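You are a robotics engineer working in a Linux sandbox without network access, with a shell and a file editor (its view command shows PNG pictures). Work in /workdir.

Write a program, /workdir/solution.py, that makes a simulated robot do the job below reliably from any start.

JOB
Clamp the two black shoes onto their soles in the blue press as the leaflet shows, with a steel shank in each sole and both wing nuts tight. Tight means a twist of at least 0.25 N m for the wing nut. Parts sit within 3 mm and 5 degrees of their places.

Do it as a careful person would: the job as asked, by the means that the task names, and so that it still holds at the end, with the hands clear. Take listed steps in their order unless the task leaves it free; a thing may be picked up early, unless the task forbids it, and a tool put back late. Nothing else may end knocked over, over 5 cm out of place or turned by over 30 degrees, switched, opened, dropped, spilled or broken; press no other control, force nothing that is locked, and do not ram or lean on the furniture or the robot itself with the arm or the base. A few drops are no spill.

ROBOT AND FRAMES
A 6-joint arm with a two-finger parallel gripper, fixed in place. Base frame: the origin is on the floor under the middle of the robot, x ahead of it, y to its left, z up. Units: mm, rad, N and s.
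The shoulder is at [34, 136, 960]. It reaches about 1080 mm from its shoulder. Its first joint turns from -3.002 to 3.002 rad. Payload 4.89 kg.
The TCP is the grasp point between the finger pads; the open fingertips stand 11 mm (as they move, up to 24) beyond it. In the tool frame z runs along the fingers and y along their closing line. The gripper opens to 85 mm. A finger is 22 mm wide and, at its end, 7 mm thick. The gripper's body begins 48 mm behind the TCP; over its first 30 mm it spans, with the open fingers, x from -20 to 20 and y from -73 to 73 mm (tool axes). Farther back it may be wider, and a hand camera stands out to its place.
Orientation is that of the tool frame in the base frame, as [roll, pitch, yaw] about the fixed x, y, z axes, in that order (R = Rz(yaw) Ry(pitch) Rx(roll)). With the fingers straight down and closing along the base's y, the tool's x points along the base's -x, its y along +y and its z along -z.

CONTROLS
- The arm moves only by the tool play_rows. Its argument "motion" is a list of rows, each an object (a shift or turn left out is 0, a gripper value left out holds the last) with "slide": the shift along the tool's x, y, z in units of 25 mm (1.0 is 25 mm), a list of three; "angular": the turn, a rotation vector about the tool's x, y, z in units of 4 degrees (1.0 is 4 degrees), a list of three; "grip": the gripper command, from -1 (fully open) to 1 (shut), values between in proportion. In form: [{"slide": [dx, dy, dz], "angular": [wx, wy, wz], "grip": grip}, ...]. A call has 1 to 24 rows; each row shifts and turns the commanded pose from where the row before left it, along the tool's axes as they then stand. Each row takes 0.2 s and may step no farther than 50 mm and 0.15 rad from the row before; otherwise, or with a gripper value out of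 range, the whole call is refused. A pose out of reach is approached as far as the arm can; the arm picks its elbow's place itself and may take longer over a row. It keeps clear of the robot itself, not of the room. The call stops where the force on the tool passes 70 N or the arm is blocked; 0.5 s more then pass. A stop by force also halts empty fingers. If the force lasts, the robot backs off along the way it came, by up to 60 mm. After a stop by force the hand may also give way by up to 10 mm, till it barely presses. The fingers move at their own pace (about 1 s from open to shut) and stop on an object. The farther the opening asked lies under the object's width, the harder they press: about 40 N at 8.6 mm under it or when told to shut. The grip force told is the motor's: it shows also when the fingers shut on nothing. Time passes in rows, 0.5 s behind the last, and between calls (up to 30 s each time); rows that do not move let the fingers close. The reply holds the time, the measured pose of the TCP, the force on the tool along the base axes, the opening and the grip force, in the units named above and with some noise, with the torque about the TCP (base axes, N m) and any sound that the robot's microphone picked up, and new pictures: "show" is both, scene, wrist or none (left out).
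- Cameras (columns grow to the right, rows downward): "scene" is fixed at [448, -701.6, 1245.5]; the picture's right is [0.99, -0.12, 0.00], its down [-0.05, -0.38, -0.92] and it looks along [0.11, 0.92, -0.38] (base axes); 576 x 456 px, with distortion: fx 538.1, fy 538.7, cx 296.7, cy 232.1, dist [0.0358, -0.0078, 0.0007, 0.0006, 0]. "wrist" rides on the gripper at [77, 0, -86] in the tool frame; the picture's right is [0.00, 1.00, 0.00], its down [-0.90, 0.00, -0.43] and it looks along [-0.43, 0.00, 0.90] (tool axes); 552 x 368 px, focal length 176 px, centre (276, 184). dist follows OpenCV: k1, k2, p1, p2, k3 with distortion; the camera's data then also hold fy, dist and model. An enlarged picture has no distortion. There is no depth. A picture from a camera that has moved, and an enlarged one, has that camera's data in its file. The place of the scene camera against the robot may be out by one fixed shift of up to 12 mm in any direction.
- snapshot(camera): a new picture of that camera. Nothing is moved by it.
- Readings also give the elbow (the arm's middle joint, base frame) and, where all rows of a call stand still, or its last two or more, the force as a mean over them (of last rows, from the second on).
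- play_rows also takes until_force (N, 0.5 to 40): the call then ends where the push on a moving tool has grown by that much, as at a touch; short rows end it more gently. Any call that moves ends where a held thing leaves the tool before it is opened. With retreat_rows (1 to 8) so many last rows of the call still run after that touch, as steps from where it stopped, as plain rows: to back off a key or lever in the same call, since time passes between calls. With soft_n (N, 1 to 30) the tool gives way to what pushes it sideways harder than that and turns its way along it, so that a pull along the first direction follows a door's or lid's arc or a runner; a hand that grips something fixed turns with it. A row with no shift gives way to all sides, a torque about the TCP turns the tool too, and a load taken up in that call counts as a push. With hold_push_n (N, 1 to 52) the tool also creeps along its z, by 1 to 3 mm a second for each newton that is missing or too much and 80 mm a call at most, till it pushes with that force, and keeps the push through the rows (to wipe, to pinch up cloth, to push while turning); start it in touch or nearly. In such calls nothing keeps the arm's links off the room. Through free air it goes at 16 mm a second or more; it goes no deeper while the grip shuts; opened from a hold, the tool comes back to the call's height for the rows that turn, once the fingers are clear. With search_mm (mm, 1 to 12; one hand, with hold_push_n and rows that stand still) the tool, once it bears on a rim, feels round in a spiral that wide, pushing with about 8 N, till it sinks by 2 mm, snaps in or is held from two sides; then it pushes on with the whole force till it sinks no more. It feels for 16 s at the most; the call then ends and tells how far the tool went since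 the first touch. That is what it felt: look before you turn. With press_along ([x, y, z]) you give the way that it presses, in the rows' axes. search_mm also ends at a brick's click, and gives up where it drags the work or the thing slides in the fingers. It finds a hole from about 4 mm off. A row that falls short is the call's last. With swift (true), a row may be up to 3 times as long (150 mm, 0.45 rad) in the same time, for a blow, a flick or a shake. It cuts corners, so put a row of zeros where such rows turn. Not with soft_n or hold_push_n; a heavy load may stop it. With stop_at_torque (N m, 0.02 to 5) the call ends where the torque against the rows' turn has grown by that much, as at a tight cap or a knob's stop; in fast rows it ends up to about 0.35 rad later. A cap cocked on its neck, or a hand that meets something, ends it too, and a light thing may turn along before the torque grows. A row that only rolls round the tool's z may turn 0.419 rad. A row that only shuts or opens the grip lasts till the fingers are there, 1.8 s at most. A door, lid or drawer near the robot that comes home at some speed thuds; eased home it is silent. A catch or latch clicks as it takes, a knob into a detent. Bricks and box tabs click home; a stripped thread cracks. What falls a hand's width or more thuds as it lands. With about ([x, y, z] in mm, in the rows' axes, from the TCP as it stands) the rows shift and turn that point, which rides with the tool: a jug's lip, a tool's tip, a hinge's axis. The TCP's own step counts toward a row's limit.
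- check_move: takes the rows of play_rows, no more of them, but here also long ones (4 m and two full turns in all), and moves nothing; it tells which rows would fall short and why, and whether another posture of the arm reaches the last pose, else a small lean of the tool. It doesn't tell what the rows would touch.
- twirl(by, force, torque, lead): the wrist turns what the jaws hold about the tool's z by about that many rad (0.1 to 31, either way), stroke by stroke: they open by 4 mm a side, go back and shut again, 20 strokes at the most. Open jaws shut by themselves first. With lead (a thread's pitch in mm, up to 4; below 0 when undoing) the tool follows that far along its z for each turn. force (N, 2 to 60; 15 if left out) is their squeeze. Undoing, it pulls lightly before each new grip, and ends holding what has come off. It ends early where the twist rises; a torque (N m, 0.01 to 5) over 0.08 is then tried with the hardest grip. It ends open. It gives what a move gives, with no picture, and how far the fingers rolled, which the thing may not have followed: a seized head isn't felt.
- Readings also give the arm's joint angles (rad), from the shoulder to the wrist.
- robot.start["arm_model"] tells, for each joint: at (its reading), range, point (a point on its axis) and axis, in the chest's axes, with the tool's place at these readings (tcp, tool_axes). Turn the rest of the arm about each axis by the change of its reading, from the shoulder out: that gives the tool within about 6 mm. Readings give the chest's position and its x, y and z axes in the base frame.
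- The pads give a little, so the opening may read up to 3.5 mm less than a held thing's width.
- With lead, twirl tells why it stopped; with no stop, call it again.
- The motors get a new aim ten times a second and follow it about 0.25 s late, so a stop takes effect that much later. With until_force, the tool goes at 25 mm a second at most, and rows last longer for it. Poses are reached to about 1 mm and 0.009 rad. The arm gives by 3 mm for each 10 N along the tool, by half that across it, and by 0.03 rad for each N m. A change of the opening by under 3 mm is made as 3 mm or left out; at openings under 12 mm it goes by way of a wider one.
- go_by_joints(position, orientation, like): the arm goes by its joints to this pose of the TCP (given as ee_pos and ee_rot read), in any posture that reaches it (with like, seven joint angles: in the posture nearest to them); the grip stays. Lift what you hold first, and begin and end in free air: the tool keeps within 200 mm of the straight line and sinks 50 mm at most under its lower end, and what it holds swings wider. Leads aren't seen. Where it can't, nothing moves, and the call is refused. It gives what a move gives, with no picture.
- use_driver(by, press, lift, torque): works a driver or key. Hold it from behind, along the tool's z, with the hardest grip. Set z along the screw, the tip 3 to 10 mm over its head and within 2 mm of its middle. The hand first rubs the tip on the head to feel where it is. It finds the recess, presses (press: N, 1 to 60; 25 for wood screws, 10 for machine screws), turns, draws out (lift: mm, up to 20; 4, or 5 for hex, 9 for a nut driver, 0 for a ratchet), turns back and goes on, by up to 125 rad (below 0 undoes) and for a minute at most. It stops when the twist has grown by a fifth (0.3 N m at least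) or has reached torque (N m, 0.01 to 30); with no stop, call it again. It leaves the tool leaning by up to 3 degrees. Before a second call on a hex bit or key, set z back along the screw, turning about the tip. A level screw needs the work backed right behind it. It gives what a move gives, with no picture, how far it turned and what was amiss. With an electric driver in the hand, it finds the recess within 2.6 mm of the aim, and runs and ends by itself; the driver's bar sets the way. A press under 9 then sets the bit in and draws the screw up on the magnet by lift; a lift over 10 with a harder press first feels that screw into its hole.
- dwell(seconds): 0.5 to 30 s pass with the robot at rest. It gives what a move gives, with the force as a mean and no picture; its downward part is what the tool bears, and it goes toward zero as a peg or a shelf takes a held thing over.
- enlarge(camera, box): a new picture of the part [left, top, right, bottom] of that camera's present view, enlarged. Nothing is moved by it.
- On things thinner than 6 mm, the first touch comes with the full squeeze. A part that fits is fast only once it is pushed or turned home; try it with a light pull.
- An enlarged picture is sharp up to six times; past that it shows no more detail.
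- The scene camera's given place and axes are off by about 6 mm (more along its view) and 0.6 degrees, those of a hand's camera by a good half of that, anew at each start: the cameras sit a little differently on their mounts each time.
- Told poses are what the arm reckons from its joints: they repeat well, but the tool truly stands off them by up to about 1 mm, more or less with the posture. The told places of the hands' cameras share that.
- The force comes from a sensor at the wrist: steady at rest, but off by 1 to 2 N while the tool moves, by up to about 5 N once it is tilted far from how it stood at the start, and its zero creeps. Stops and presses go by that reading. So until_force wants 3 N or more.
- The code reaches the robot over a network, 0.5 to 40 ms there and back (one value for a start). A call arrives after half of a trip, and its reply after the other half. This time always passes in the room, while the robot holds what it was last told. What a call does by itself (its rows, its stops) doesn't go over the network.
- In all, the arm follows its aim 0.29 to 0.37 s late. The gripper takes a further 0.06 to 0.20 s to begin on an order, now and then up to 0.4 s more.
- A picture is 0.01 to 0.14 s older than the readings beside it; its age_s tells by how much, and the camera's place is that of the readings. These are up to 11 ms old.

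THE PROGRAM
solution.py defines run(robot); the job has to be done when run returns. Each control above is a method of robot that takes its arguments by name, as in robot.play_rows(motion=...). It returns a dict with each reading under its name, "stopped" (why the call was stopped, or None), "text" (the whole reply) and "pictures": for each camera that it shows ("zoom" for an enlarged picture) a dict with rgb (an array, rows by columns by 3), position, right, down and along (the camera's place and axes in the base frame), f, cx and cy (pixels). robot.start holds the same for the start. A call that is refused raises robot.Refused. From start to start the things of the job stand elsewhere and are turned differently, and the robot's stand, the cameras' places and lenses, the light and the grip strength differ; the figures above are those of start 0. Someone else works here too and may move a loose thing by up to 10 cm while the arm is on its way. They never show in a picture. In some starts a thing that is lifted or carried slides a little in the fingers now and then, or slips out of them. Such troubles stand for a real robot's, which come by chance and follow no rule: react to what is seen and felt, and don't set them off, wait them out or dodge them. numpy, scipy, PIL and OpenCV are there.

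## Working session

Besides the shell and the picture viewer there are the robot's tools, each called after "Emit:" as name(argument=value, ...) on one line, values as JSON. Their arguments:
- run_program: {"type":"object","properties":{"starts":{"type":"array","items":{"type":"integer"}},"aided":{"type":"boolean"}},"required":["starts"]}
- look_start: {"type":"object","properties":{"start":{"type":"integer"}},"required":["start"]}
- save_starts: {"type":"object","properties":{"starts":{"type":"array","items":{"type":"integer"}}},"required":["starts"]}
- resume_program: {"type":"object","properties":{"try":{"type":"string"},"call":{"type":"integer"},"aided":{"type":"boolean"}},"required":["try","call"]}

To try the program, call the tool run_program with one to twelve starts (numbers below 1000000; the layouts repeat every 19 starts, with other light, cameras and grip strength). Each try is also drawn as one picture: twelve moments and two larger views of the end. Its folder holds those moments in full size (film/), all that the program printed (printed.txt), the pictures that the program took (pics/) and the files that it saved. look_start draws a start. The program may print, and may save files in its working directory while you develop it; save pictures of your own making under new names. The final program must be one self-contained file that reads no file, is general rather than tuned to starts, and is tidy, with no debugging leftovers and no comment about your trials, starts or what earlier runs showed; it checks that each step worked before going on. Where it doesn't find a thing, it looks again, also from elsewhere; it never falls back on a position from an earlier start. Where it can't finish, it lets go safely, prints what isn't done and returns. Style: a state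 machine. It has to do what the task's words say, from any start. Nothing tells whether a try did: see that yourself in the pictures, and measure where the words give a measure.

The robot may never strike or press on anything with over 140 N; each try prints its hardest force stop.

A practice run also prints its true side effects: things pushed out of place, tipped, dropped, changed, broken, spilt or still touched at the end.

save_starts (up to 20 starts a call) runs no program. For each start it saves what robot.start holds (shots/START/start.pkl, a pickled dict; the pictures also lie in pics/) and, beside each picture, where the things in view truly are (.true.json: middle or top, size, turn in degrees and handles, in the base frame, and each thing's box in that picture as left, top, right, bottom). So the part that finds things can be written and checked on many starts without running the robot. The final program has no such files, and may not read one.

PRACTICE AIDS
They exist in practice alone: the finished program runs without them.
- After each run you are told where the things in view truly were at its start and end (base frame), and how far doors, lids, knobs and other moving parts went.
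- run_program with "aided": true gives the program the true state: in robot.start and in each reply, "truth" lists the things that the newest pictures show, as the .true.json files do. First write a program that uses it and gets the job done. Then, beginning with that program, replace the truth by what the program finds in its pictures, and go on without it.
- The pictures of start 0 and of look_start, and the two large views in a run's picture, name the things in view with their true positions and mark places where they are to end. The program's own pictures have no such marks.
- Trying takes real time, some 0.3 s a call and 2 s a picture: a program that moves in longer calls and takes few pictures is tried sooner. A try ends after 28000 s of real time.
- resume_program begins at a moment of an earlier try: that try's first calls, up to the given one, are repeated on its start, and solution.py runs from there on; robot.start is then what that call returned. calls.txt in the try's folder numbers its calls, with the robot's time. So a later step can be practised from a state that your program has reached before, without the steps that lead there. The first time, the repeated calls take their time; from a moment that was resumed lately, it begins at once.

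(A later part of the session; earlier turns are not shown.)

```bash
cd /workdir && cat src/a_base.py src/b_arm.py src/c_shapes.py
```

```text
"""Clamps a pair of shoes onto their soles in the sole press.

Lengths are in mm and poses are 4 x 4 matrices. Once the press is found, all poses are
given in the bench frame: its origin lies on the bench top under the middle of the press,
x runs from the heels to the toes, y to the left and z up.
"""
import functools
import itertools

import cv2
import numpy as np
from scipy.spatial import ConvexHull
from scipy.spatial.transform import Rotation

EX, EY, EZ = np.eye(3)


class Retry(Exception):
    """A step did not work, and the state of the job has to be looked at again."""


# ---------------------------------------------------------------- poses

def shift(x=0.0, y=0.0, z=0.0):
    pose = np.eye(4)
    pose[:3, 3] = x, y, z
    return pose


def spin(rotvec):
    pose = np.eye(4)
    pose[:3, :3] = cv2.Rodrigues(np.array(rotvec, float))[0]
    return pose


def turn(axis, degrees):
    return spin(np.radians(degrees) * np.asarray(axis))


def flat(x, y, z=0.0, yaw=0.0):
    return shift(x, y, z) @ turn(EZ, yaw)


def inv(pose):
    back = np.eye(4)
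    back[:3, :3] = pose[:3, :3].T
    back[:3, 3] = -pose[:3, 3] @ pose[:3, :3]
    return back


def apply(pose, points):
    return np.asarray(points, float) @ pose[:3, :3].T + pose[:3, 3]


def rotvec_of(matrix):
    return Rotation.from_matrix(matrix[:3, :3]).as_rotvec()


def nudged(pose, delta):
    """The pose shifted by delta[:3] and turned about its own origin by delta[3:]."""
    moved = spin(delta[3:]) @ pose
    moved[:3, 3] = pose[:3, 3] + delta[:3]
    return moved


def difference(start, goal):
    """The delta for which nudged(start, delta) is the goal."""
    return np.r_[goal[:3, 3] - start[:3, 3], rotvec_of(goal[:3, :3] @ start[:3, :3].T)]


def apart(a, b):
    """Distance in mm and angle in degrees between two poses."""
    delta = difference(a, b)
    return np.linalg.norm(delta[:3]), np.degrees(np.linalg.norm(delta[3:]))


def yaw_of(pose):
    return np.degrees(np.arctan2(pose[1, 0], pose[0, 0]))


def tilt_of(pose):
    return np.degrees(np.arccos(np.clip(pose[2, 2], -1, 1)))


def wrap(degrees, period=360.0):
    return (degrees + period / 2) % period - period / 2


def unit(vectors):
    vectors = np.asarray(vectors, float)
    return vectors / np.maximum(np.linalg.norm(vectors, axis=-1, keepdims=True), 1e-9)


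def hand(x, y, z, yaw=0.0, pitch=0.0, roll=0.0):
    """A tool pose with the fingers down. At yaw 0 they close along y and the camera is on
    the -x side; pitch leans the hand toward its camera, and roll toward its -y finger."""
    return flat(x, y, z, yaw) @ turn(EX, roll) @ turn(EY, 180 - pitch)


# ---------------------------------------------------------------- the arm

FULL_OPENING = 85.0
CAMERA_AT = np.array([77.0, 0.0, -86.0])


def fingertip(opening):
    """How far the fingertips stand beyond the TCP at this opening."""
    return np.sqrt(57.5 ** 2 - (opening / 2 - 5.6) ** 2) - 33.0


class Kinematics:
    """The arm's chain, from robot.start["arm_model"], in the base frame."""

    def __init__(self, start):
        model = start["arm_model"]
        chest = shift(*start["chest position"])
        chest[:3, :3] = np.array(start["chest axes"]).T
        self.zero = np.array(model["at"])
        self.limits = np.array(model["range"])
        self.joints = np.flatnonzero(self.limits[:, 1] > self.limits[:, 0])
        self.points = apply(chest, model["point"])
        self.axes = unit(np.array(model["axis"]) @ chest[:3, :3].T)
        tool = shift(*model["tcp"])
        tool[:3, :3] = Rotation.from_matrix(np.array(model["tool_axes"]).T).as_matrix()
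        self.tool = chest @ tool

    def forward(self, angles):
        """The tool's pose, and a point on each joint's axis with that axis."""
        chain, points, axes = np.eye(4), [], []
        for j in self.joints:
            points.append(apply(chain, self.points[j]))
            axes.append(chain[:3, :3] @ self.axes[j])
            link = spin(self.axes[j] * (angles[j] - self.zero[j]))
            link[:3, 3] = self.points[j] - link[:3, :3] @ self.points[j]
            chain = chain @ link
        return chain @ self.tool, np.array(points), np.array(axes)

    def solve(self, goal, angles):
        """Joint angles near the given ones that reach the goal with room to spare, or None."""
        angles = np.array(angles, float)
        for _ in range(25):
            tool, points, axes = self.forward(angles)
            error = difference(tool, goal) * [1, 1, 1, 300, 300, 300]
            if np.linalg.norm(error) < 0.5:
                low, high = self.limits[self.joints].T
                moving = angles[self.joints]
                inside = np.all((moving > low + 0.06) & (moving < high - 0.06))
                wrist_bent = np.linalg.norm(np.cross(axes[3], axes[5])) > 0.45
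                return angles if inside and wrist_bent else None
            jacobian = np.c_[np.cross(axes, tool[:3, 3] - points), 300 * axes].T
            step = np.linalg.solve(jacobian.T @ jacobian + 25 * np.eye(6), jacobian.T @ error)
            angles[self.joints] += step * min(1.0, 0.5 / np.abs(step).max())
        return None


class Arm:
    """Moves the tool to poses in the bench frame and keeps the newest readings.

    Rows add to the arm's aim, about which the measured pose scatters, so the aim is
    followed with a Kalman filter."""

    SCATTER = np.diag(np.r_[[0.35] * 3, [0.003] * 3] ** 2)

    def __init__(self, robot):
        self.robot = robot
        self.kinematics = Kinematics(robot.start)
        self.frame = np.eye(4)
        self.reading = robot.start
        self.aim, self.doubt = self.pose, self.SCATTER

    @property
    def pose(self):
        told = shift(*self.reading["ee_pos"])
        told[:3, :3] = Rotation.from_euler("xyz", self.reading["ee_rot"]).as_matrix()
        return inv(self.frame) @ told

    @property
    def angles(self):
        return np.array(self.reading["joint angles"])

    @property
    def opening(self):
        return self.reading["width"]

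    @property
    def force(self):
        told = self.reading.get("mean force", self.reading["contact_force"])
        return np.array(told) @ self.frame[:3, :3]

    @property
    def torque(self):
        return np.array(self.reading["torque"]) @ self.frame[:3, :3]

    def move_frame(self, change):
        self.frame, self.aim = self.frame @ change, inv(change) @ self.aim

    def play(self, rows, aim, **options):
        """Plays rows that lead to the aim. Returns why the arm stopped early, or None."""
        self.reading = self.robot.play_rows(motion=rows, **options)
        stopped = self.reading["stopped"]
        distance, angle = apart(aim, self.pose)
        if stopped or "hold_push_n" in options or distance > 8 or angle > 2:
            self.aim, self.doubt = self.pose, 9 * self.SCATTER
            return stopped or (None if "hold_push_n" in options else "fell short")
        lever = np.eye(6)
        lever[:3, 3:] = np.cross(aim[:3, 3] - self.aim[:3, 3], np.eye(3))
        doubt = lever @ self.doubt @ lever.T + 0.02 * self.SCATTER
        if max(apart(aim, self.aim)) > 2:
            gain = doubt @ np.linalg.inv(doubt + self.SCATTER)
            aim, doubt = nudged(aim, gain @ difference(aim, self.pose)), doubt - gain @ doubt
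        self.aim, self.doubt = aim, doubt
        return None

    def move(self, *poses, step=45.0, turn_step=0.14, opening=None, **options):
        """Straight moves through the poses. Returns why the arm stopped early, or None."""
        stations = list(subdivide(self.aim, poses, step, turn_step))
        for first in range(0, len(stations), 24):
            batch = stations[first:first + 24]
            rows = rows_through(self.aim, batch)
            if opening is not None:
                rows[0]["grip"] = grip_value(opening)
            stopped = self.play(rows, batch[-1], **options)
            if stopped:
                return stopped
        return None

    def grip(self, opening):
        self.play([{"grip": grip_value(opening)}, {}, {}], self.aim)

    def rest(self):
        self.play([{}, {}, {}], self.aim)


def rows_through(here, poses):
    steps = [inv(a) @ b for a, b in zip([here, *poses], poses)]
    return [{"slide": np.round(step[:3, 3] / 25, 6).tolist(),
             "angular": np.round(np.degrees(rotvec_of(step)) / 4, 6).tolist()} for step in steps]


def grip_value(opening):
    return float(np.clip(1 - 2 * opening / FULL_OPENING, -1, 1))


def subdivide(here, poses, step, turn_step):
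    for goal in poses:
        delta = difference(here, goal)
        count = int(max(1, np.ceil(np.linalg.norm(delta[:3]) / step),
                        np.ceil(np.linalg.norm(delta[3:]) / min(turn_step, 0.5))))
        for k in range(1, count + 1):
            yield nudged(here, delta * k / count)
        here = goal


# ---------------------------------------------------------------- shapes

def circle(radius, x=0.0, y=0.0, corners=24):
    angles = (np.arange(corners) + 0.5) * 2 * np.pi / corners
    return np.c_[np.cos(angles), np.sin(angles)] * radius / np.cos(np.pi / corners) + [x, y]


def rectangle(x0, x1, y0, y1):
    return np.array([[x0, y0], [x1, y0], [x1, y1], [x0, y1]], float)


def along(a, b, spacing):
    count = max(1, int(round(np.linalg.norm(b - a) / spacing)))
    return a + (b - a) * ((np.arange(count) + 0.5) / count)[:, None]


class Shape:
    """A thing's edges, as points with a tangent and the normals of the two faces that meet
    there, and the convex solids that fill it, as sets of planes."""

    def __init__(self, spacing):
        self.spacing = spacing
        self.edges = np.zeros((0, 4, 3))
        self.creased = np.zeros(0, bool)
        self.solids = []

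    @property
    def points(self):
        return self.edges[:, 0]

    def edge(self, a, b, face, other_face, creased=True, pose=np.eye(4)):
        points = apply(pose, along(a, b, self.spacing))
        vectors = unit([b - a, face, other_face]) @ pose[:3, :3].T
        rows = np.concatenate([points[:, None], np.tile(vectors, (len(points), 1, 1))], axis=1)
        self.edges = np.concatenate([self.edges, rows])
        self.creased = np.r_[self.creased, [creased] * len(points)]

    def ring(self, outline, z, face=EZ, wall=1.0, pose=np.eye(4)):
        """A closed edge, anticlockwise; with wall=0 it shows only from the side of its face."""
        corners = np.c_[outline, np.broadcast_to(z, len(outline))]
        for a, b in zip(corners, np.roll(corners, -1, axis=0)):
            side = wall * unit(np.cross(b - a, EZ)) + (1 - wall) * face
            self.edge(a, b, face, side, pose=pose)
        return self

    def fill(self, outline, z0, z1, pose=np.eye(4)):
        corners = np.c_[outline, np.zeros(len(outline))]
        normals = np.r_[unit(np.cross(np.roll(corners, -1, axis=0) - corners, EZ)), [EZ, -EZ]]
        anchors = apply(pose, np.r_[corners, [EZ * z1, EZ * z0]])
        normals = normals @ pose[:3, :3].T
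        self.solids.append(np.c_[normals, -np.sum(normals * anchors, axis=1)])
        return self

    def prism(self, outline, z0, z1, pose=np.eye(4)):
        self.ring(outline, z1, EZ, pose=pose).ring(outline, z0, -EZ, pose=pose)
        corners = np.c_[outline, np.zeros(len(outline))]
        walls = unit(np.cross(np.roll(corners, -1, axis=0) - corners, EZ))
        if z1 - z0 > 1.5 * self.spacing:
            for corner, wall, previous in zip(corners, walls, np.roll(walls, 1, axis=0)):
                self.edge(corner + EZ * z0, corner + EZ * z1, wall, previous, wall @ previous < 0.5, pose)
        return self.fill(outline, z0, z1, pose)

    def box(self, x0, x1, y0, y1, z0, z1):
        return self.prism(rectangle(x0, x1, y0, y1), z0, z1)

    def loft(self, sections):
        """A smooth skin over a row of arches."""
        faces = unit(np.cross(sections[1:, :-1] - sections[:-1, 1:], sections[:-1, :-1] - sections[1:, 1:]))
        faces = np.pad(faces, ((1, 1), (1, 1), (0, 0)))
        faces[0], faces[-1], faces[:, 0], faces[:, -1] = -EX, EX, -EZ, -EZ
        for i, j in np.ndindex(sections.shape[:2]):
            if i + 1 < len(sections):
                self.edge(sections[i, j], sections[i + 1, j], faces[i + 1, j], faces[i + 1, j + 1], False)
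            if j + 1 < sections.shape[1]:
                self.edge(sections[i, j], sections[i, j + 1], faces[i, j + 1], faces[i + 1, j + 1], False)
        for pair in zip(sections[:, ::2], sections[1:, ::2]):
            self.solids.append(ConvexHull(np.concatenate(pair)).equations + [0, 0, 0, 0.8])
        return self

    def distance(self, points):
        """A lower bound of the points' distance from the solids; negative inside."""
        nearest = np.full(len(points), np.inf)
        for planes in self.solids:
            nearest = np.minimum(nearest, (points @ planes[:, :3].T + planes[:, 3]).max(axis=1))
        return nearest

    def hides(self, eye, points, margin=-0.3):
        """Which of the points the solids, grown by the margin, hide from the eye."""
        hidden = np.zeros(len(points), bool)
        for planes in self.solids:
            outside = planes[:, :3] @ eye + planes[:, 3] - margin
            slope = (points - eye) @ planes[:, :3].T + 1e-9
            crossing = -outside / slope
            enter = np.where(slope < 0, crossing, 0).max(axis=1)
            leave = np.where(slope > 0, crossing, 1).min(axis=1)
            hidden |= np.maximum(enter, 0) < np.minimum(leave, 1)
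        return hidden

    def seen_from(self, eye):
        """The edges that show from the eye, and which of them are outlines."""
        facing = np.einsum("nij,nj->ni", self.edges[:, 2:], eye - self.points) > 0
        outline = facing[:, 0] != facing[:, 1]
        shown = np.flatnonzero(outline | (facing[:, 0] & self.creased))
        shown = shown[~self.hides(eye, self.points[shown])]
        return self.edges[shown], outline[shown]
```

```bash
cd /workdir && cat src/d_parts.py src/e_vision.py; cat /tmp/e.py
```

```text
# ---------------------------------------------------------------- the things

BENCH_HEIGHT = 740.0
BENCH_FRONT, BENCH_BACK, BENCH_SIDE = -165.0, 335.0, 562.0
PLATE_TOP, PAD_TOP, COLLAR_TOP, STUD_TOP = 16.0, 22.1, 119.4, 154.0
STUD_X, STUD_Y, SOLE_Y = -19.8, 116.15, 50.0
SOLE_FLOOR, SOLE_RIM = 6.0, 11.7
RECESS = np.array([-30.2, 3.7, 3.0])
LAST_HOLE = np.array([-72.4, 2.0, 74.5])
SADDLE_PIN_X, SADDLE_BAR_Z = -69.0, 15.2
REST_TOP = 52.0
THREAD_PITCH = 1.5
UPRIGHT = turn(EX, 90)

# The left sole and shoe; the right ones are their mirror images.
SOLE_OUTLINE = np.array([
    [113.2, 16.5], [108.0, 24.2], [92.0, 30.8], [75.9, 35.8], [56.0, 39.8], [39.0, 41.8],
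    [25.1, 40.5], [9.0, 37.8], [-10.0, 33.2], [-30.0, 31.7], [-61.8, 29.1], [-81.1, 29.9],
    [-93.8, 27.7], [-102.1, 24.8], [-109.4, 18.7], [-112.7, 11.1], [-112.7, -11.2],
    [-109.4, -18.7], [-102.0, -24.8], [-93.9, -27.6], [-82.1, -29.8], [-66.0, -29.4],
    [-30.0, -25.6], [-17.0, -25.1], [-8.0, -26.7], [10.2, -33.6], [26.1, -39.3], [39.1, -42.7],
    [56.0, -42.9], [74.0, -41.5], [92.9, -37.7], [102.1, -35.0], [111.2, -29.2], [113.2, -24.7]])
GUIDE_PINS = np.array([[-110.0, 22.5], [-110.0, -22.5], [102.5, 30.5], [105.5, -36.5]])
# x, right side, left side, height and roundness of each cross-section.
SHOE_SECTIONS = np.array([
    [-108.9, -9.7, 12.4, 29.4, 1.14], [-102.6, -19.2, 21.1, 57.7, 1.29],
    [-96.5, -20.5, 23.7, 74.3, 1.15], [-83.1, -24.3, 27.1, 76.7, 1.12],
    [-55.6, -22.9, 26.2, 75.3, 1.04], [-26.0, -20.4, 29.2, 75.2, 1.07],
    [-9.0, -21.0, 30.0, 70.0, 1.04], [10.8, -29.5, 35.3, 55.6, 0.96],
    [25.2, -34.6, 37.4, 45.6, 0.83], [39.0, -37.5, 38.4, 37.8, 0.67],
    [69.8, -38.2, 33.4, 30.5, 0.68], [91.5, -34.2, 26.5, 27.2, 0.72],
    [102.6, -28.7, 21.6, 22.6, 0.63], [110.1, -22.1, 11.5, 17.8, 0.66]])
SHOE_TOPLINE = np.array([
    [-105.0, -5.2, 43.7], [-97.5, -13.2, 51.7], [-80.6, -17.0, 47.6], [-57.7, -18.2, 43.4],
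    [-23.7, -15.5, 41.3], [-11.8, -15.6, 41.7], [8.5, -21.2, 39.1], [23.3, -20.1, 41.0],
    [29.9, -13.9, 41.2], [31.5, -0.7, 41.1], [30.1, 15.5, 41.2], [23.1, 23.5, 40.9],
    [7.2, 27.6, 39.0], [-10.6, 24.9, 41.8], [-29.0, 24.6, 41.2], [-56.0, 21.1, 44.4],
    [-83.2, 19.2, 52.1], [-98.4, 14.9, 53.0], [-105.8, 7.0, 40.3]])


def sided(outline, side):
    """The outline of a left thing for side 1, its mirror image for side -1."""
    mirrored = np.array(outline, float)[::side]
    mirrored[:, 1] *= side
    return mirrored


def press_shape():
    shape = Shape(4).box(-123.6, 123.6, -135.9, 135.9, 0, PLATE_TOP - 0.8)
    shape.box(-122, 122, -101.9, 101.9, PLATE_TOP, PAD_TOP - 0.4)
    for side in (1, -1):
        shape.ring(sided(SOLE_OUTLINE + [0, SOLE_Y], side), PAD_TOP, wall=0)
        for x, y in sided(GUIDE_PINS + [0, SOLE_Y], side):
            shape.fill(circle(4.3, x, y, 6), PAD_TOP - 2, PAD_TOP + 11)
        for x in (-108.4, 108.4):
            shape.ring(circle(5.2, x, side * 121, 12), PLATE_TOP + 1.5, wall=0)
        for radius, z0, z1 in ((8.7, PLATE_TOP, 26.2), (4.9, 26.2, STUD_TOP - 1), (10.5, 109.4, COLLAR_TOP)):
            shape.prism(circle(radius, STUD_X, side * STUD_Y, 16), z0, z1)
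    return shape


def sole_shape(side):
    outline = sided(SOLE_OUTLINE, side)
    shape = Shape(3).ring(outline, SOLE_RIM).ring(outline, 0, -EZ)
    shape.ring(sided(rectangle(-38.9, 38.9, -7.2, 7.2) + RECESS[:2], side), SOLE_FLOOR + 0.5, wall=0)
    for half in (outline[outline[:, 0] < 0], outline[outline[:, 0] > -12]):
        shape.fill(half[ConvexHull(half).vertices], 0, SOLE_FLOOR)
    return shape


def shoe_shape(side):
    angles = np.linspace(0, np.pi, 13)
    across, up = np.cos(angles), np.abs(np.sin(angles))
    arches = [sided(np.c_[np.full(13, x),
                          (left + right + (left - right) * np.sign(across) * np.abs(across) ** power) / 2,
                          height * up ** power], side)
              for x, right, left, height, power in SHOE_SECTIONS]
    shape = Shape(4).loft(np.array(arches))
    shape.spacing = 2.5
    topline = sided(SHOE_TOPLINE, side)
    for a, b in zip(topline, np.roll(topline, -1, axis=0)):
        face = unit(np.cross(b - a, EZ)) + 2 * EZ
        shape.edge(a, b, face, face)
    return shape.ring(circle(4.7, LAST_HOLE[0], side * LAST_HOLE[1]), LAST_HOLE[2], wall=0)


def shank_shape():
    corner = np.array([[38.1, 2.2], [36.9, 5.1], [34.0, 6.3]])
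    half = np.r_[corner, (corner * [-1, 1])[::-1]]
    return Shape(2).prism(np.r_[half, -half], 0, 2.2)


def saddle_shape():
    shape = Shape(3).box(-83.8, 83.8, -11.9, 11.9, SADDLE_BAR_Z, 31)
    shape.prism(np.array([[67.7, -28], [83.8, -30.8], [83.8, SADDLE_BAR_Z], [67.7, SADDLE_BAR_Z]]),
                -11.9, 11.9, UPRIGHT)
    return shape.prism(circle(3.3, SADDLE_PIN_X, 0, 8), -1, SADDLE_BAR_Z)


def beam_shape():
    shape = Shape(3).box(-131.1, 131.1, -14, 14, -9, 9)
    for x, z in itertools.product((-STUD_Y, STUD_Y), (-9, 9)):
        shape.ring(circle(5.8, x), z, np.sign(z) * EZ, wall=0)
    return shape


def washer_shape():
    return Shape(1.5).prism(circle(14, corners=32), 0, 2).ring(circle(5.4), 2, wall=0)


def nut_shape():
    shape = Shape(1.5).prism(circle(10.3), 0, 11.2).ring(circle(5.2), 11.2, wall=0)
    shape.ring(circle(5.2), 0, -EZ, wall=0)
    wing = np.array([[9.7, 2.7], [18.8, 5.5], [22.6, 18.5], [21.2, 21.6], [13.3, 21.9], [9.1, 11.5]])
    for yaw in (0, 180):
        shape.prism(wing, -1.85, 1.85, turn(EZ, yaw) @ UPRIGHT)
    return shape


def board_shape():
    shape = Shape(4).box(-110, 110, -28, 28, 0, 7)
    return shape.prism(circle(3.9, 83.2, 0, 8), 7, 15).prism(circle(3.9, 18, 0, 8), 7, 24)


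def rest_shape():
    shape = Shape(4).box(-86, 86, -20, 20, 0, 5)
    return shape.box(-58, -46, -17, 17, 5, REST_TOP).box(34, 46, -17, 17, 5, REST_TOP)


def room_shape():
    """The walls, the leaflet on its stand, and the fixture on the right of the work place."""
    shape = Shape(20).fill(rectangle(BENCH_BACK, 900, -2000, 900), -700, 1500)
    shape.fill(rectangle(-2000, 900, BENCH_SIDE, 900), -700, 1500)
    shape.prism(np.array([[131, 0], [325, 0], [262, 270], [250, 270]]), -213, 213, UPRIGHT)
    return shape.box(-125, 110, -900, -563, 0, 10).box(-95, 110, -900, -580, 10, 105)


@functools.cache
def hand_shape(opening):
    tip, inner = fingertip(opening), opening / 2
    knuckle = 62 + 12 * opening / FULL_OPENING
    shape = Shape(6)
    across = turn(EZ, 90) @ UPRIGHT
    for pose in (across, turn(EZ, 180) @ across):
        shape.prism(np.array([[0, 0], [0, -38], [14, -38], [13, -24], [7.3, 0]]) + [inner, tip], -11, 11, pose)
        shape.prism(np.array([[2, -38], [2, -52], [32, -58], [32, -47], [14, -35]]) + [inner, tip], -14, 14, pose)
        shape.prism(np.array([[inner + 2, tip - 39], [min(inner, 7), -85], [knuckle, -92], [knuckle, -58],
                              [inner + 31, tip - 47]]), -19.5, 19.5, pose)
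    shape.prism(circle(42, corners=12), -140, -70).prism(circle(50, corners=12), -300, -140)
    return shape.box(-64, -40, -25, 25, -140, -80).box(40, 102, -22, 22, -128, -88)


def finger_edges():
    """The outlines of the open finger pads, in the tool frame."""
    shape = Shape(1.5)
    for y in (-42.6, 42.6):
        inward = -np.sign(y) * EY
        shape.edge(np.array([-11, y, -20]), np.array([-11, y, 7]), inward, -EX)
        shape.edge(np.array([-7, y, 11]), np.array([7, y, 11]), inward, EZ)
    return shape.edges


PRESS, ROOM = press_shape(), room_shape()


# ---------------------------------------------------------------- seeing

OPPONENT = np.array([[0.33, 0.33, 0.33], [0.7, -0.7, 0.0], [0.35, 0.35, -0.7]], np.float32)


def sample(image, pixels, smooth=cv2.INTER_LINEAR):
    """The image's values at an array of pixel positions; zero outside."""
    pixels = np.asarray(pixels, np.float32)
    grid = np.clip(pixels.reshape(-1, pixels.shape[-2], 2), -99, 9999)
    return cv2.remap(image, grid, None, smooth).reshape(pixels.shape[:-1] + image.shape[2:])


def edge_field(rgb, blur):
    """The squared colour gradient, as a vector at twice the gradient's angle."""
    colour = cv2.GaussianBlur(rgb @ OPPONENT.T, (0, 0), blur)
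    gx = cv2.Scharr(colour, -1, 1, 0, scale=1 / 32)
    gy = cv2.Scharr(colour, -1, 0, 1, scale=1 / 32)
    return np.dstack([(gx * gx - gy * gy).sum(axis=2), (2 * gx * gy).sum(axis=2)])


def faint_level(rgb):
    """The squared gradient at which an edge counts half."""
    return (1.2 + 0.018 * cv2.GaussianBlur(rgb.mean(axis=2), (0, 0), 3)) ** 2


def doubled(normals):
    x, y = normals[..., 0], normals[..., 1]
    return np.stack([x * x - y * y, 2 * x * y], axis=-1)


class View:
    """A picture with its camera's pose, and the things that may hide others in it."""

    def __init__(self, picture, frame=np.eye(4), mount=np.eye(4)):
        self.rgb = np.asarray(picture["rgb"], np.float32)
        self.size = np.array(self.rgb.shape[1::-1])
        self.focal = picture["f"]
        self.centre = np.array([picture["cx"], picture["cy"]]) - 0.5
        told = shift(*picture["position"])
        axes = np.c_[picture["right"], picture["down"], picture["along"]]
        told[:3, :3] = Rotation.from_matrix(axes).as_matrix()
        self.pose = inv(frame) @ told @ mount
        self.field = edge_field(self.rgb, 0.6)
        self.faint = faint_level(self.rgb)
        self.blockers = []

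    @property
    def eye(self):
        return self.pose[:3, 3]

    def pixels(self, local):
        return local[..., :2] / np.maximum(local[..., 2:], 1) * self.focal + self.centre

    def project(self, points):
        return self.pixels(apply(inv(self.pose), points))

    def on_level(self, pixels, z):
        rays = np.c_[(pixels - self.centre) / self.focal, np.ones(len(pixels))] @ self.pose[:3, :3].T
        return self.eye + rays * (z - self.eye[2]) / np.minimum(rays[:, 2:], -0.2)

    def shows(self, points, others=()):
        pixels = self.project(points)
        shown = np.all((pixels > 3) & (pixels < self.size - 4), axis=1)
        for shape, pose in [*self.blockers, *others]:
            back = inv(pose)
            shown[shown] = ~shape.hides(apply(back, self.eye), apply(back, points[shown]), 0.0)
        return shown

    def edges_of(self, shape, pose, others=()):
        edges, outline = shape.seen_from(apply(inv(pose), self.eye))
        shown = self.shows(apply(pose, edges[:, 0]), others)
        return edges[shown], outline[shown]

    def trace(self, edges, in_camera):
        """Where the edges lie in the picture, and their normals there."""
        pixels = self.pixels(apply(in_camera, edges[:, 0]))
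        tangents = unit(self.pixels(apply(in_camera, edges[:, 0] + edges[:, 1])) - pixels)
        return pixels, tangents[:, ::-1] * [1, -1]

    def crossings(self, pixels, normals, reach):
        """Offsets along the normals at which the picture has edges, and their strengths."""
        steps = np.arange(-np.ceil(reach) - 1, np.ceil(reach) + 1.1, 0.5)
        field = sample(self.field, pixels[:, None] + steps[:, None] * normals[:, None], cv2.INTER_CUBIC)
        power = np.maximum(np.einsum("nkj,nj->nk", field, doubled(normals)), 0)
        before, here, after = power[:, :-2], power[:, 1:-1], power[:, 2:]
        offsets = steps[1:-1] + 0.25 * np.clip((after - before) / (2 * here - before - after + 1e-6), -1, 1)
        peaks = here * (here > before) * (here >= after) / np.maximum(sample(self.faint, pixels), 1)[:, None]
        best = np.argsort(-peaks, axis=1)[:, :4]
        return np.take_along_axis(offsets, best, 1), np.sqrt(np.take_along_axis(peaks, best, 1))


def match_edges(sights, place, spread, reach, start=None):
    """Finds the parameters at which model edges lie on the pictures' edges.

    sights is a list of (view, edges); place(parameters) gives the model's pose in each view's
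    camera; spread is the expected size of each parameter, and reach how far (mm) to look.
    Returns the parameters and, for each view, how well each edge point is borne out."""
    spread = np.asarray(spread, float)
    free = np.flatnonzero(spread)
    values = np.zeros(len(spread)) if start is None else np.array(start, float)
    support = []
    for share in (1, 0.7, 0.5, 0.3, 0.15, 0, 0):
        poses = place(values)
        varied = [place(values + 1e-3 * spread * (np.arange(len(spread)) == k)) for k in free]
        blocks = []
        for index, (view, edges) in enumerate(sights):
            pixels, normals = view.trace(edges, poses[index])
            scale = view.focal / max(np.linalg.norm(apply(poses[index], edges[:, 0].mean(axis=0))), 1)
            width = max(0.8, 0.25 * scale, min(0.5 * reach * scale * share, 20))
            slopes = [np.sum((view.pixels(apply(v[index], edges[:, 0])) - pixels) * normals, axis=1)
                      for v in varied]
            offsets, strengths = view.crossings(pixels, normals, 2.5 * width)
            blocks.append((1e3 * np.array(slopes).T / width, offsets / width, strengths))
        slopes, offsets, strengths = map(np.concatenate, zip(*blocks))
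        appeal = strengths ** 2 / (1 + strengths ** 2) * np.sqrt(strengths)
        step = np.zeros(len(free))
        for _ in range(4):
            weights = appeal * np.exp(-0.5 * (offsets - (slopes @ step)[:, None]) ** 2)
            weights /= weights.sum(axis=1, keepdims=True) + 0.3
            weights *= min(1.0, 40.0 * len(sights) / len(weights))
            normal = (slopes.T * weights.sum(axis=1)) @ slopes + 0.25 * np.eye(len(free))
            pull = slopes.T @ (weights * offsets).sum(axis=1) - 0.25 * values[free] / spread[free]
            step = np.linalg.solve(normal, pull)
        values[free] += step * spread[free]
        near = np.exp(-0.25 * (offsets - (slopes @ step)[:, None]) ** 2)
        borne = (near * strengths ** 2 / (1 + strengths ** 2)).max(axis=1)
        support = np.split(borne, np.cumsum([len(edges) for _, edges in sights])[:-1])
    return values, support


def spread_of(xy, z, tilt, yaw):
    return np.r_[xy, xy, z, np.radians([tilt, tilt, yaw])]


def align(shape, pose, views, spread, reach, others=(), start=None):
    """Refines a pose in the views. Returns it with a score from 0 to 1."""
    delta = np.zeros(6) if start is None else start
    score = 0.0
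    for reach in (reach, min(reach, 1.0)):
        sights = [(view, *view.edges_of(shape, nudged(pose, delta), others)) for view in views]
        sights = [sight for sight in sights if len(sight[1]) >= 12]
        if not sights:
            return pose, 0.0
        cameras = [inv(view.pose) for view, _, _ in sights]
        delta, support = match_edges([sight[:2] for sight in sights],
                                     lambda values: cameras @ nudged(pose, values), spread, reach, delta)
        weights = np.where(np.concatenate([outline for _, _, outline in sights]), 1.0, 0.5)
        score = np.concatenate(support) @ weights / (weights.sum() + 3)
    return nudged(pose, delta), score


class Plan:
    """A view redrawn as if taken straight down, for finding things anywhere in it.

    For each of a set of edge directions it holds how strong such an edge is near each cell."""

    DIRECTIONS, TILE = 12, 40

    def __init__(self, view, low, high, cell):
        self.view, self.cell, self.low = view, cell, np.array(low, float)
        xs, ys = (np.arange(a, b, cell / 2) for a, b in zip(low, high))
        points = np.dstack([*np.meshgrid(xs, ys), np.zeros((len(ys), len(xs)))])
        pixels = view.project(points)
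        rgb = sample(cv2.GaussianBlur(view.rgb, (0, 0), 0.2 * cell * view.focal / view.eye[2]), pixels)
        inside = np.all((pixels > 1) & (pixels < view.size - 2), axis=2).astype(np.uint8)
        field = edge_field(rgb, 0.6) * cv2.erode(inside, np.ones((5, 5)))[..., None]
        power = np.linalg.norm(field, axis=2) + 1e-6
        strength = power / (power + 2 * faint_level(rgb) + 0.5 * cv2.blur(power, (13, 13)))
        maps = []
        for angle in np.arange(self.DIRECTIONS) * 2 * np.pi / self.DIRECTIONS:
            agreement = np.maximum(field @ np.float32([np.cos(angle), np.sin(angle)]) / power, 0) ** 4
            near = cv2.GaussianBlur(cv2.dilate(strength * agreement, np.ones((3, 3))), (0, 0), 0.9)
            maps.append((255 * near[::2, ::2]).astype(np.uint8))
        self.border = int(260 / cell)
        maps = np.pad(maps, ((0, 0), *[(self.border, self.border + self.TILE)] * 2))
        self.windows = np.lib.stride_tricks.sliding_window_view(maps, (self.TILE, self.TILE), (1, 2))
        self.tiles = [(x, y) for y in range(0, len(ys) // 2, self.TILE) for x in range(0, len(xs) // 2, self.TILE)
                      if inside[2 * y:2 * (y + self.TILE), 2 * x:2 * (x + self.TILE)].mean() > 0.1]

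    def candidates(self, shape, posture, period):
        """Scores and poses at which the shape, lying in that posture, may be."""
        edges = shape.edges @ posture[:3, :3].T
        edges[:, 0] += posture[:3, 3]
        order = np.random.default_rng(0).permutation(len(edges))
        edges, creased = edges[order], shape.creased[order]
        radius = np.linalg.norm(edges[:, 0, :2], axis=1).max()
        yaws = np.arange(0, max(period, 1), np.degrees(1.8 * self.cell / radius))
        turns = Rotation.from_euler("z", yaws[:, None], degrees=True).as_matrix()
        eye = self.view.eye
        shrink = 1 - np.median(edges[creased, 0, 2]) / eye[2]
        found = []
        for tile in self.tiles:
            middle = self.low + (np.array(tile) + self.TILE // 2) * self.cell
            origin = np.r_[eye[:2] + (middle - eye[:2]) * shrink, 0]
            eyes = (eye - origin) @ turns
            facing = [eyes @ edges[:, k].T > np.sum(edges[:, k] * edges[:, 0], axis=1) for k in (2, 3)]
            shown = (facing[0] != facing[1]) | (facing[0] & creased)
            picked = np.argsort(~shown, axis=1, kind="stable")[:, :min(96, shown.sum(axis=1).min())]
            ends = [(edges[picked, 0] + k * edges[picked, 1]) @ turns.transpose(0, 2, 1) + origin - eye
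                    for k in (0, 1)]
            start, end = (eye[:2] - rays[..., :2] * eye[2] / rays[..., 2:] for rays in ends)
            angles = np.arctan2(*(end - start).transpose(2, 0, 1)) * -1
            direction = np.round(angles * self.DIRECTIONS / np.pi).astype(int) % self.DIRECTIONS
            cells = np.round((start - self.low) / self.cell).astype(int) + self.border - self.TILE // 2
            cells = np.clip(cells, 0, np.array(self.windows.shape[2:0:-1]) - 1)
            scores = self.windows[direction, cells[..., 1], cells[..., 0]].sum(axis=1, dtype=np.uint16)
            best = scores.max(axis=0)
            peaks = np.argwhere(best == cv2.dilate(best, np.ones((5, 5))))
            for y, x in peaks[np.argsort(best[tuple(peaks.T)])[-4:]]:
                place = origin[:2] + (np.array([x, y]) - self.TILE // 2) * self.cell * shrink
                found.append((best[y, x] / 255 / picked.shape[1],
                              flat(*place, 0, yaws[scores[:, y, x].argmax()]) @ posture))
        return found
import pickle,time
np.set_printoptions(precision=2,suppress=True,linewidth=200)
def findpress(pics):
    best=(None,0)
    for p in pics:
        v=View(p,shift(0,0,740));pl=Plan(v,(-300,-700),(1100,1100),4)
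        c=sorted(pl.candidates(PRESS,np.eye(4),360),key=lambda c:-c[0])[:5]
        for s,T in c:
            T,sc=align(PRESS,T,[v],spread_of(10,10,.01,4),10)
            if sc>best[1]: best=T,sc
    return best
def run(robot):
    a=Arm(robot);T,sc=findpress(robot.start['pictures'].values());print('press',T[:3,3],yaw_of(T),sc)
    a.move_frame(flat(T[0,3],T[1,3],740,yaw_of(T)))
    LOG=[]
    def pic(tag,box):
        r=robot.enlarge(camera='wrist',box=box);LOG.append(dict(tag=tag,pic=r['pictures']['zoom'],tool=a.frame@a.pose,frame=a.frame,truth=r.get('truth'),width=a.opening))
    a.move(shift(0,0,max(0,320-a.aim[2,3]))@a.aim)
    for T in (hand(-10,0,300,-90),hand(-10,0,300,0),hand(-10,0,300,90),hand(0,0,200,0)):
        print(a.move(T));pic('cal',[110,30,442,251])
    for y in (450,300,150,-150,-300,-450):
        print(a.move(hand(50,y,300)),difference(hand(50,y,300),a.pose)*[1,1,1,57,57,57]);pic('survey',[120,0,432,208])
    print(robot.check_move(motion=rows_through(a.aim,[hand(-350,0,300)])))
    pickle.dump(LOG,open('log.pkl','wb'))
```

```bash
cd /workdir && cat tools/dev.py tools/lg.py tools/mont.py tools/lay.py; python3 tools/lay.py 0 2
```

```text
import glob,pickle,json,sys,time
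from PIL import Image
sys.path.insert(0,'/workdir/tools')
from mont import mont
for f in sorted(glob.glob('/workdir/src/*.py')): exec(compile(open(f).read(),f,'exec'))
np.set_printoptions(precision=2,suppress=True,linewidth=200)
def p6(T): return np.r_[T[:3,3],Rotation.from_matrix(T[:3,:3]).as_euler('xyz',degrees=True)]
def loadpics(d):
    out=[]
    for f in sorted(glob.glob(d+'/pics/*zoom.png')):
        p=json.load(open(f[:-3]+'json'));p['rgb']=np.array(Image.open(f).convert('RGB'));out.append(p)
    return out
def overlay(view,items,scale=1.5,crop=True,size=None,gamma=.75,others=()):
    P=[view.project(apply(T,view.edges_of(S,T,others)[0][:,0])) for S,T in items]
    P=np.concatenate(P) if P else np.zeros((0,2))
    lo,hi=np.zeros(2),view.size.astype(float)
    if crop and len(P): lo=np.maximum(P.min(0)-15,0);hi=np.minimum(P.max(0)+15,view.size)
    if size: scale=min(size[0]/(hi-lo)[0],size[1]/(hi-lo)[1])
    M=np.array([[scale,0,-lo[0]*scale],[0,scale,-lo[1]*scale]])
    im=cv2.warpAffine((255*(view.rgb/255)**gamma).astype(np.uint8),M,tuple(((hi-lo)*scale).astype(int)),flags=cv2.INTER_CUBIC)
    for p in (P-lo)*scale: cv2.circle(im,tuple(np.round(p*4).astype(int)),3,(0,255,0),-1,cv2.LINE_AA,2)
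    return im
def show(ims,cols=1,out='/workdir/v/a.png'): mont([Image.fromarray(i) for i in ims],out,cols)
def gridview(view,T,xr,yr,z,s,grid=10,axes=(0,1,2)):
    xs=np.arange(xr[0],xr[1],1/s);ys=np.arange(yr[1],yr[0],-1/s)
    X,Y=np.meshgrid(xs,ys);P=np.zeros(X.shape+(3,));P[...,axes[0]]=X;P[...,axes[1]]=Y;P[...,axes[2]]=z
    im=np.clip(sample(view.rgb,view.project(apply(T,P)),cv2.INTER_CUBIC),0,255)
    if not grid: return im
    im=(255*(im/255.)**.75).astype(np.uint8)
    for x in range(int(np.ceil(xr[0]/grid))*grid,xr[1],grid):
        for y in range(int(np.ceil(yr[0]/grid))*grid,yr[1],grid):
            c=(int(round((x-xr[0])*s)),int(round((yr[1]-y)*s)));cv2.circle(im,c,1 if x and y else 2,(0,255,255),-1)
        if x%(2*grid)==0: cv2.putText(im,str(x),(int((x-xr[0])*s)-8,10),0,.35,(255,0,0))
    for y in range(int(np.ceil(yr[0]/grid))*grid,yr[1],grid):
        cv2.putText(im,str(y),(0,int((yr[1]-y)*s)+3),0,.35,(255,0,0))
    return im
def calib(shape,pics,T0,kin=.4):
    V=[View(p) for p in pics];n=len(V);x=np.zeros(12+3*n)
    sp=np.r_[3,3,3,np.radians([.35]*3),spread_of(10,10,.1,2),[kin]*3*n]
    def place(x): return [inv(shift(*x[12+3*i:15+3*i])@v.pose@nudged(np.eye(4),x[:6]))@nudged(T0,x[6:12]) for i,v in enumerate(V)]
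    S=[(v,v.edges_of(shape,T0)[0]) for v in V]
    for r in (8,2): x,sup=match_edges(S,place,sp,r,x)
    print('mount',x[:3],np.degrees(x[3:6]),'press',p6(nudged(T0,x[6:12])),[round(float(s.mean()),2) for s in sup]);print(x[12:].reshape(-1,3).T)
    return nudged(np.eye(4),x[:6]),nudged(T0,x[6:12]),x[12:].reshape(-1,3)
def fitshape(build,x0,sig,views,reach=(3,2,1,1),kin=0.3,others=()):
    """build(x)->list of polylines/edges array (N,4,3) of fixed N + Shape for visibility"""
    x0=np.array(x0,float);n=len(x0);x=np.r_[x0,np.zeros(3*len(views))];x0=x.copy();sig=np.r_[np.broadcast_to(sig,n),[kin]*3*len(views)]
    for r in reach:
      for it in range(3):
        global along
        old=along;counts=[]
        def rec(a,b,s):
            p=old(a,b,s);counts.append(len(p));return p
        along=rec;S=build(x[:n]);var=[]
        for k in range(n):
            itc=iter(counts)
            def rep(a,b,s):
                c=next(itc);return a+(b-a)*((np.arange(c)+.5)/c)[:,None]
            along=rep;xx=x[:n].copy();xx[k]+=1e-3*sig[k];var.append(build(xx).points)
        along=old
        A=[];B=[];W=[]
        for i,v in enumerate(views):
            e,_=v.edges_of(S,np.eye(4),others)
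            if len(e)<3: continue
            key={p.tobytes():j for j,p in enumerate(S.points)};idx=[key[p.tobytes()] for p in e[:,0]]
            px,nr=v.trace(e,inv(v.pose));sc=v.focal/np.linalg.norm(e[:,0].mean(0)-v.eye);w=max(.8,r*sc/2)
            o,s=v.crossings(px,nr,2.5*w);ww=s**2/(1+s**2)*np.sqrt(s)*np.exp(-.5*(o/w)**2);j=ww.argmax(1);o=o[np.arange(len(j)),j];ww=ww.max(1);ww=ww/(ww+.3)
            J=np.zeros((len(e),len(x)))
            for k in range(n): J[:,k]=1e3*((v.project(var[k][idx])-px)*nr).sum(1)
            for k in range(3): J[:,n+3*i+k]=((v.project(e[:,0]+np.eye(3)[k]*kin)-px)*nr).sum(1)
            A.append(J);B.append(o);W.append(ww)
        A,B,W=map(np.concatenate,(A,B,W))
        st=np.linalg.solve((A.T*W)@A+np.eye(len(x))*2,A.T@(W*B)-2*(x-x0)/sig)*sig
        x+=st
        for i,v in enumerate(views): v.pose[:3,3]-=st[n+3*i:n+3*i+3]
    print('rms px',np.sqrt((W*B*B).sum()/W.sum()),'w',W.mean(),'kin',np.abs(x[n:]).max())
    return x[:n]
def getv(*names):
    V=pickle.load(open('/workdir/views.pkl','rb'));return [View(*V[n]) for n in names]
import pickle,sys
from PIL import Image,ImageDraw
sys.path.insert(0,'/workdir/tools')
from mont import mont
L=pickle.load(open(sys.argv[1],'rb'))
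ims=[]
for i in map(int,sys.argv[5:]):
    im=Image.fromarray(L[i]['pic']['rgb']);ImageDraw.Draw(im).text((3,3),f"{i} {L[i]['tag']}",fill=(255,255,0));ims.append(im)
mont(ims,sys.argv[2],int(sys.argv[3]),float(sys.argv[4]))
import sys
from PIL import Image, ImageDraw
def mont(files,out,cols=2,scale=1.0,label=True):
    ims=[Image.open(f).convert('RGB') if isinstance(f,str) else f for f in files]
    ims=[i.resize((int(i.width*scale),int(i.height*scale)),Image.LANCZOS) for i in ims]
    w=max(i.width for i in ims);h=max(i.height for i in ims)
    rows=(len(ims)+cols-1)//cols
    M=Image.new('RGB',(w*cols,h*rows))
    d=ImageDraw.Draw(M)
    for k,i in enumerate(ims):
        M.paste(i,((k%cols)*w,(k//cols)*h))
        if label and isinstance(files[k],str): d.text(((k%cols)*w+3,(k//cols)*h+3),files[k][-34:],fill=(255,255,0))
    M.save(out)
if __name__=='__main__':
    mont(sys.argv[4:],sys.argv[1],int(sys.argv[2]),float(sys.argv[3]))
import json,pickle,sys,numpy as np
for s in map(int,sys.argv[1:]):
    d=pickle.load(open(f'shots/{s}/start.pkl','rb'))
    T={}
    for c in ('scene','wrist'):
        for t in json.load(open(f'shots/{s}/pics/000_{c}.true.json'))['things']:
            T[(t['name'],tuple(t['centre']))]=t
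    p=d['pictures']['scene'];w=d['pictures']['wrist']
    print('START',s,d['ee_pos'],d['ee_rot'],'cam',p['position'],p['along'],p['f'],p['rgb'].shape,w['f'],w['rgb'].shape)
    print('  '+'; '.join(f"{k[0].replace('gum cup ','').replace(' without sole','').replace('black ','').replace('press ','').replace('steel ','')} {[int(x) for x in k[1]]} y{int(t.get('yaw',999))}"+(f" t{t['tilt']}" if t.get('tilt') else '') for k,t in sorted(T.items())))
print(set((t['name'],tuple(t['size'])) for t in T.values()))
START 0 [409.2, 203.5, 1125.6] [-3.141, 0.002, 3.141] cam [ 448.  -701.6 1245.5] [ 0.1139  0.9171 -0.3821] 538.1 (456, 576, 3) 175.9 (368, 552, 3)
  left shoe [306, 667, 777] y48; left sole [341, 546, 746] y45; beam [335, 430, 749] y46; saddle [204, 731, 752] y-147 t90; saddle [786, -93, 756] y53 t98; washer [190, 465, 759] y-45; washer [641, 5, 759] y-48; right shoe [786, 102, 777] y45; right sole [709, 179, 746] y44; shank [130, 524, 759] y-45; shank [585, 68, 759] y-48; wing nut [66, 598, 751] y-28; wing nut [699, 187, 757] y10
START 2 [203.3, 428.4, 1067.5] [3.141, 0.0, -3.141] cam [ 454.4 -349.9 1704.4] [-0.084   0.5662 -0.82  ] 462.2 (456, 576, 3) 175.9 (368, 552, 3)
  leaflet [567, 550, 873] y-45; left shoe [200, 694, 777] y48; left sole [270, 617, 746] y45; left hardware board [103, 535, 752] y-47; left saddle rest [113, 729, 766] y45; beam [278, 509, 749] y45; saddle [76, 722, 752] y-130 t90; saddle [709, -23, 752] y38 t90; washer [116, 522, 759] y-47; washer [543, 91, 759] y-46; right shoe [702, 175, 777] y46; right sole [634, 253, 746] y45; shank [58, 584, 759] y-47; shank [484, 152, 759] y-46; wing nut [251, 599, 757] y165 t13; wing nut [633, 6, 751] y-125
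{('left saddle rest', (172.0, 40.0, 52.0)), ('right black shoe without sole', (219.0, 78.0, 75.0)), ('press beam', (262.0, 28.0, 18.0)), ('press saddle', (168.0, 24.0, 62.0)), ('right gum cup sole', (227.0, 86.0, 12.0)), ('press washer', (26.0, 26.0, 2.0)), ('steel shank', (76.0, 12.0, 3.0)), ('wing nut', (45.0, 20.0, 22.0)), ('left gum cup sole', (227.0, 86.0, 12.0)), ('left black shoe without sole', (219.0, 78.0, 75.0)), ('left hardware board', (220.0, 56.0, 24.0)), ('leaflet', (420.0, 193.0, 265.0))}
```

View /workdir/start0/pics/000_scene.png

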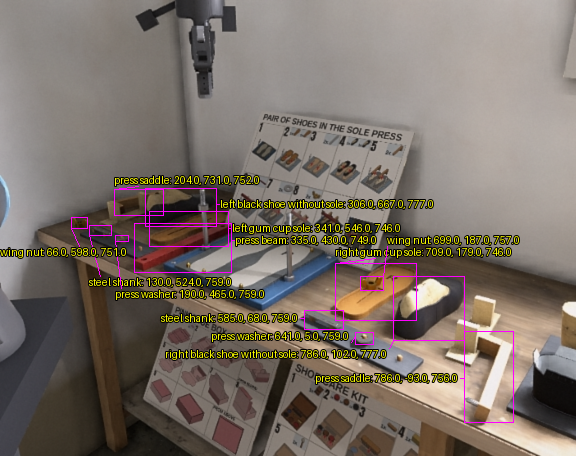

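```bash
cd /workdir && cp /tmp/e.py tools/collect.py && cat src/*.py tools/collect.py > solution.py && python3 -c "import solution" && rm -rf __pycache__
```

```text
(no output)
```

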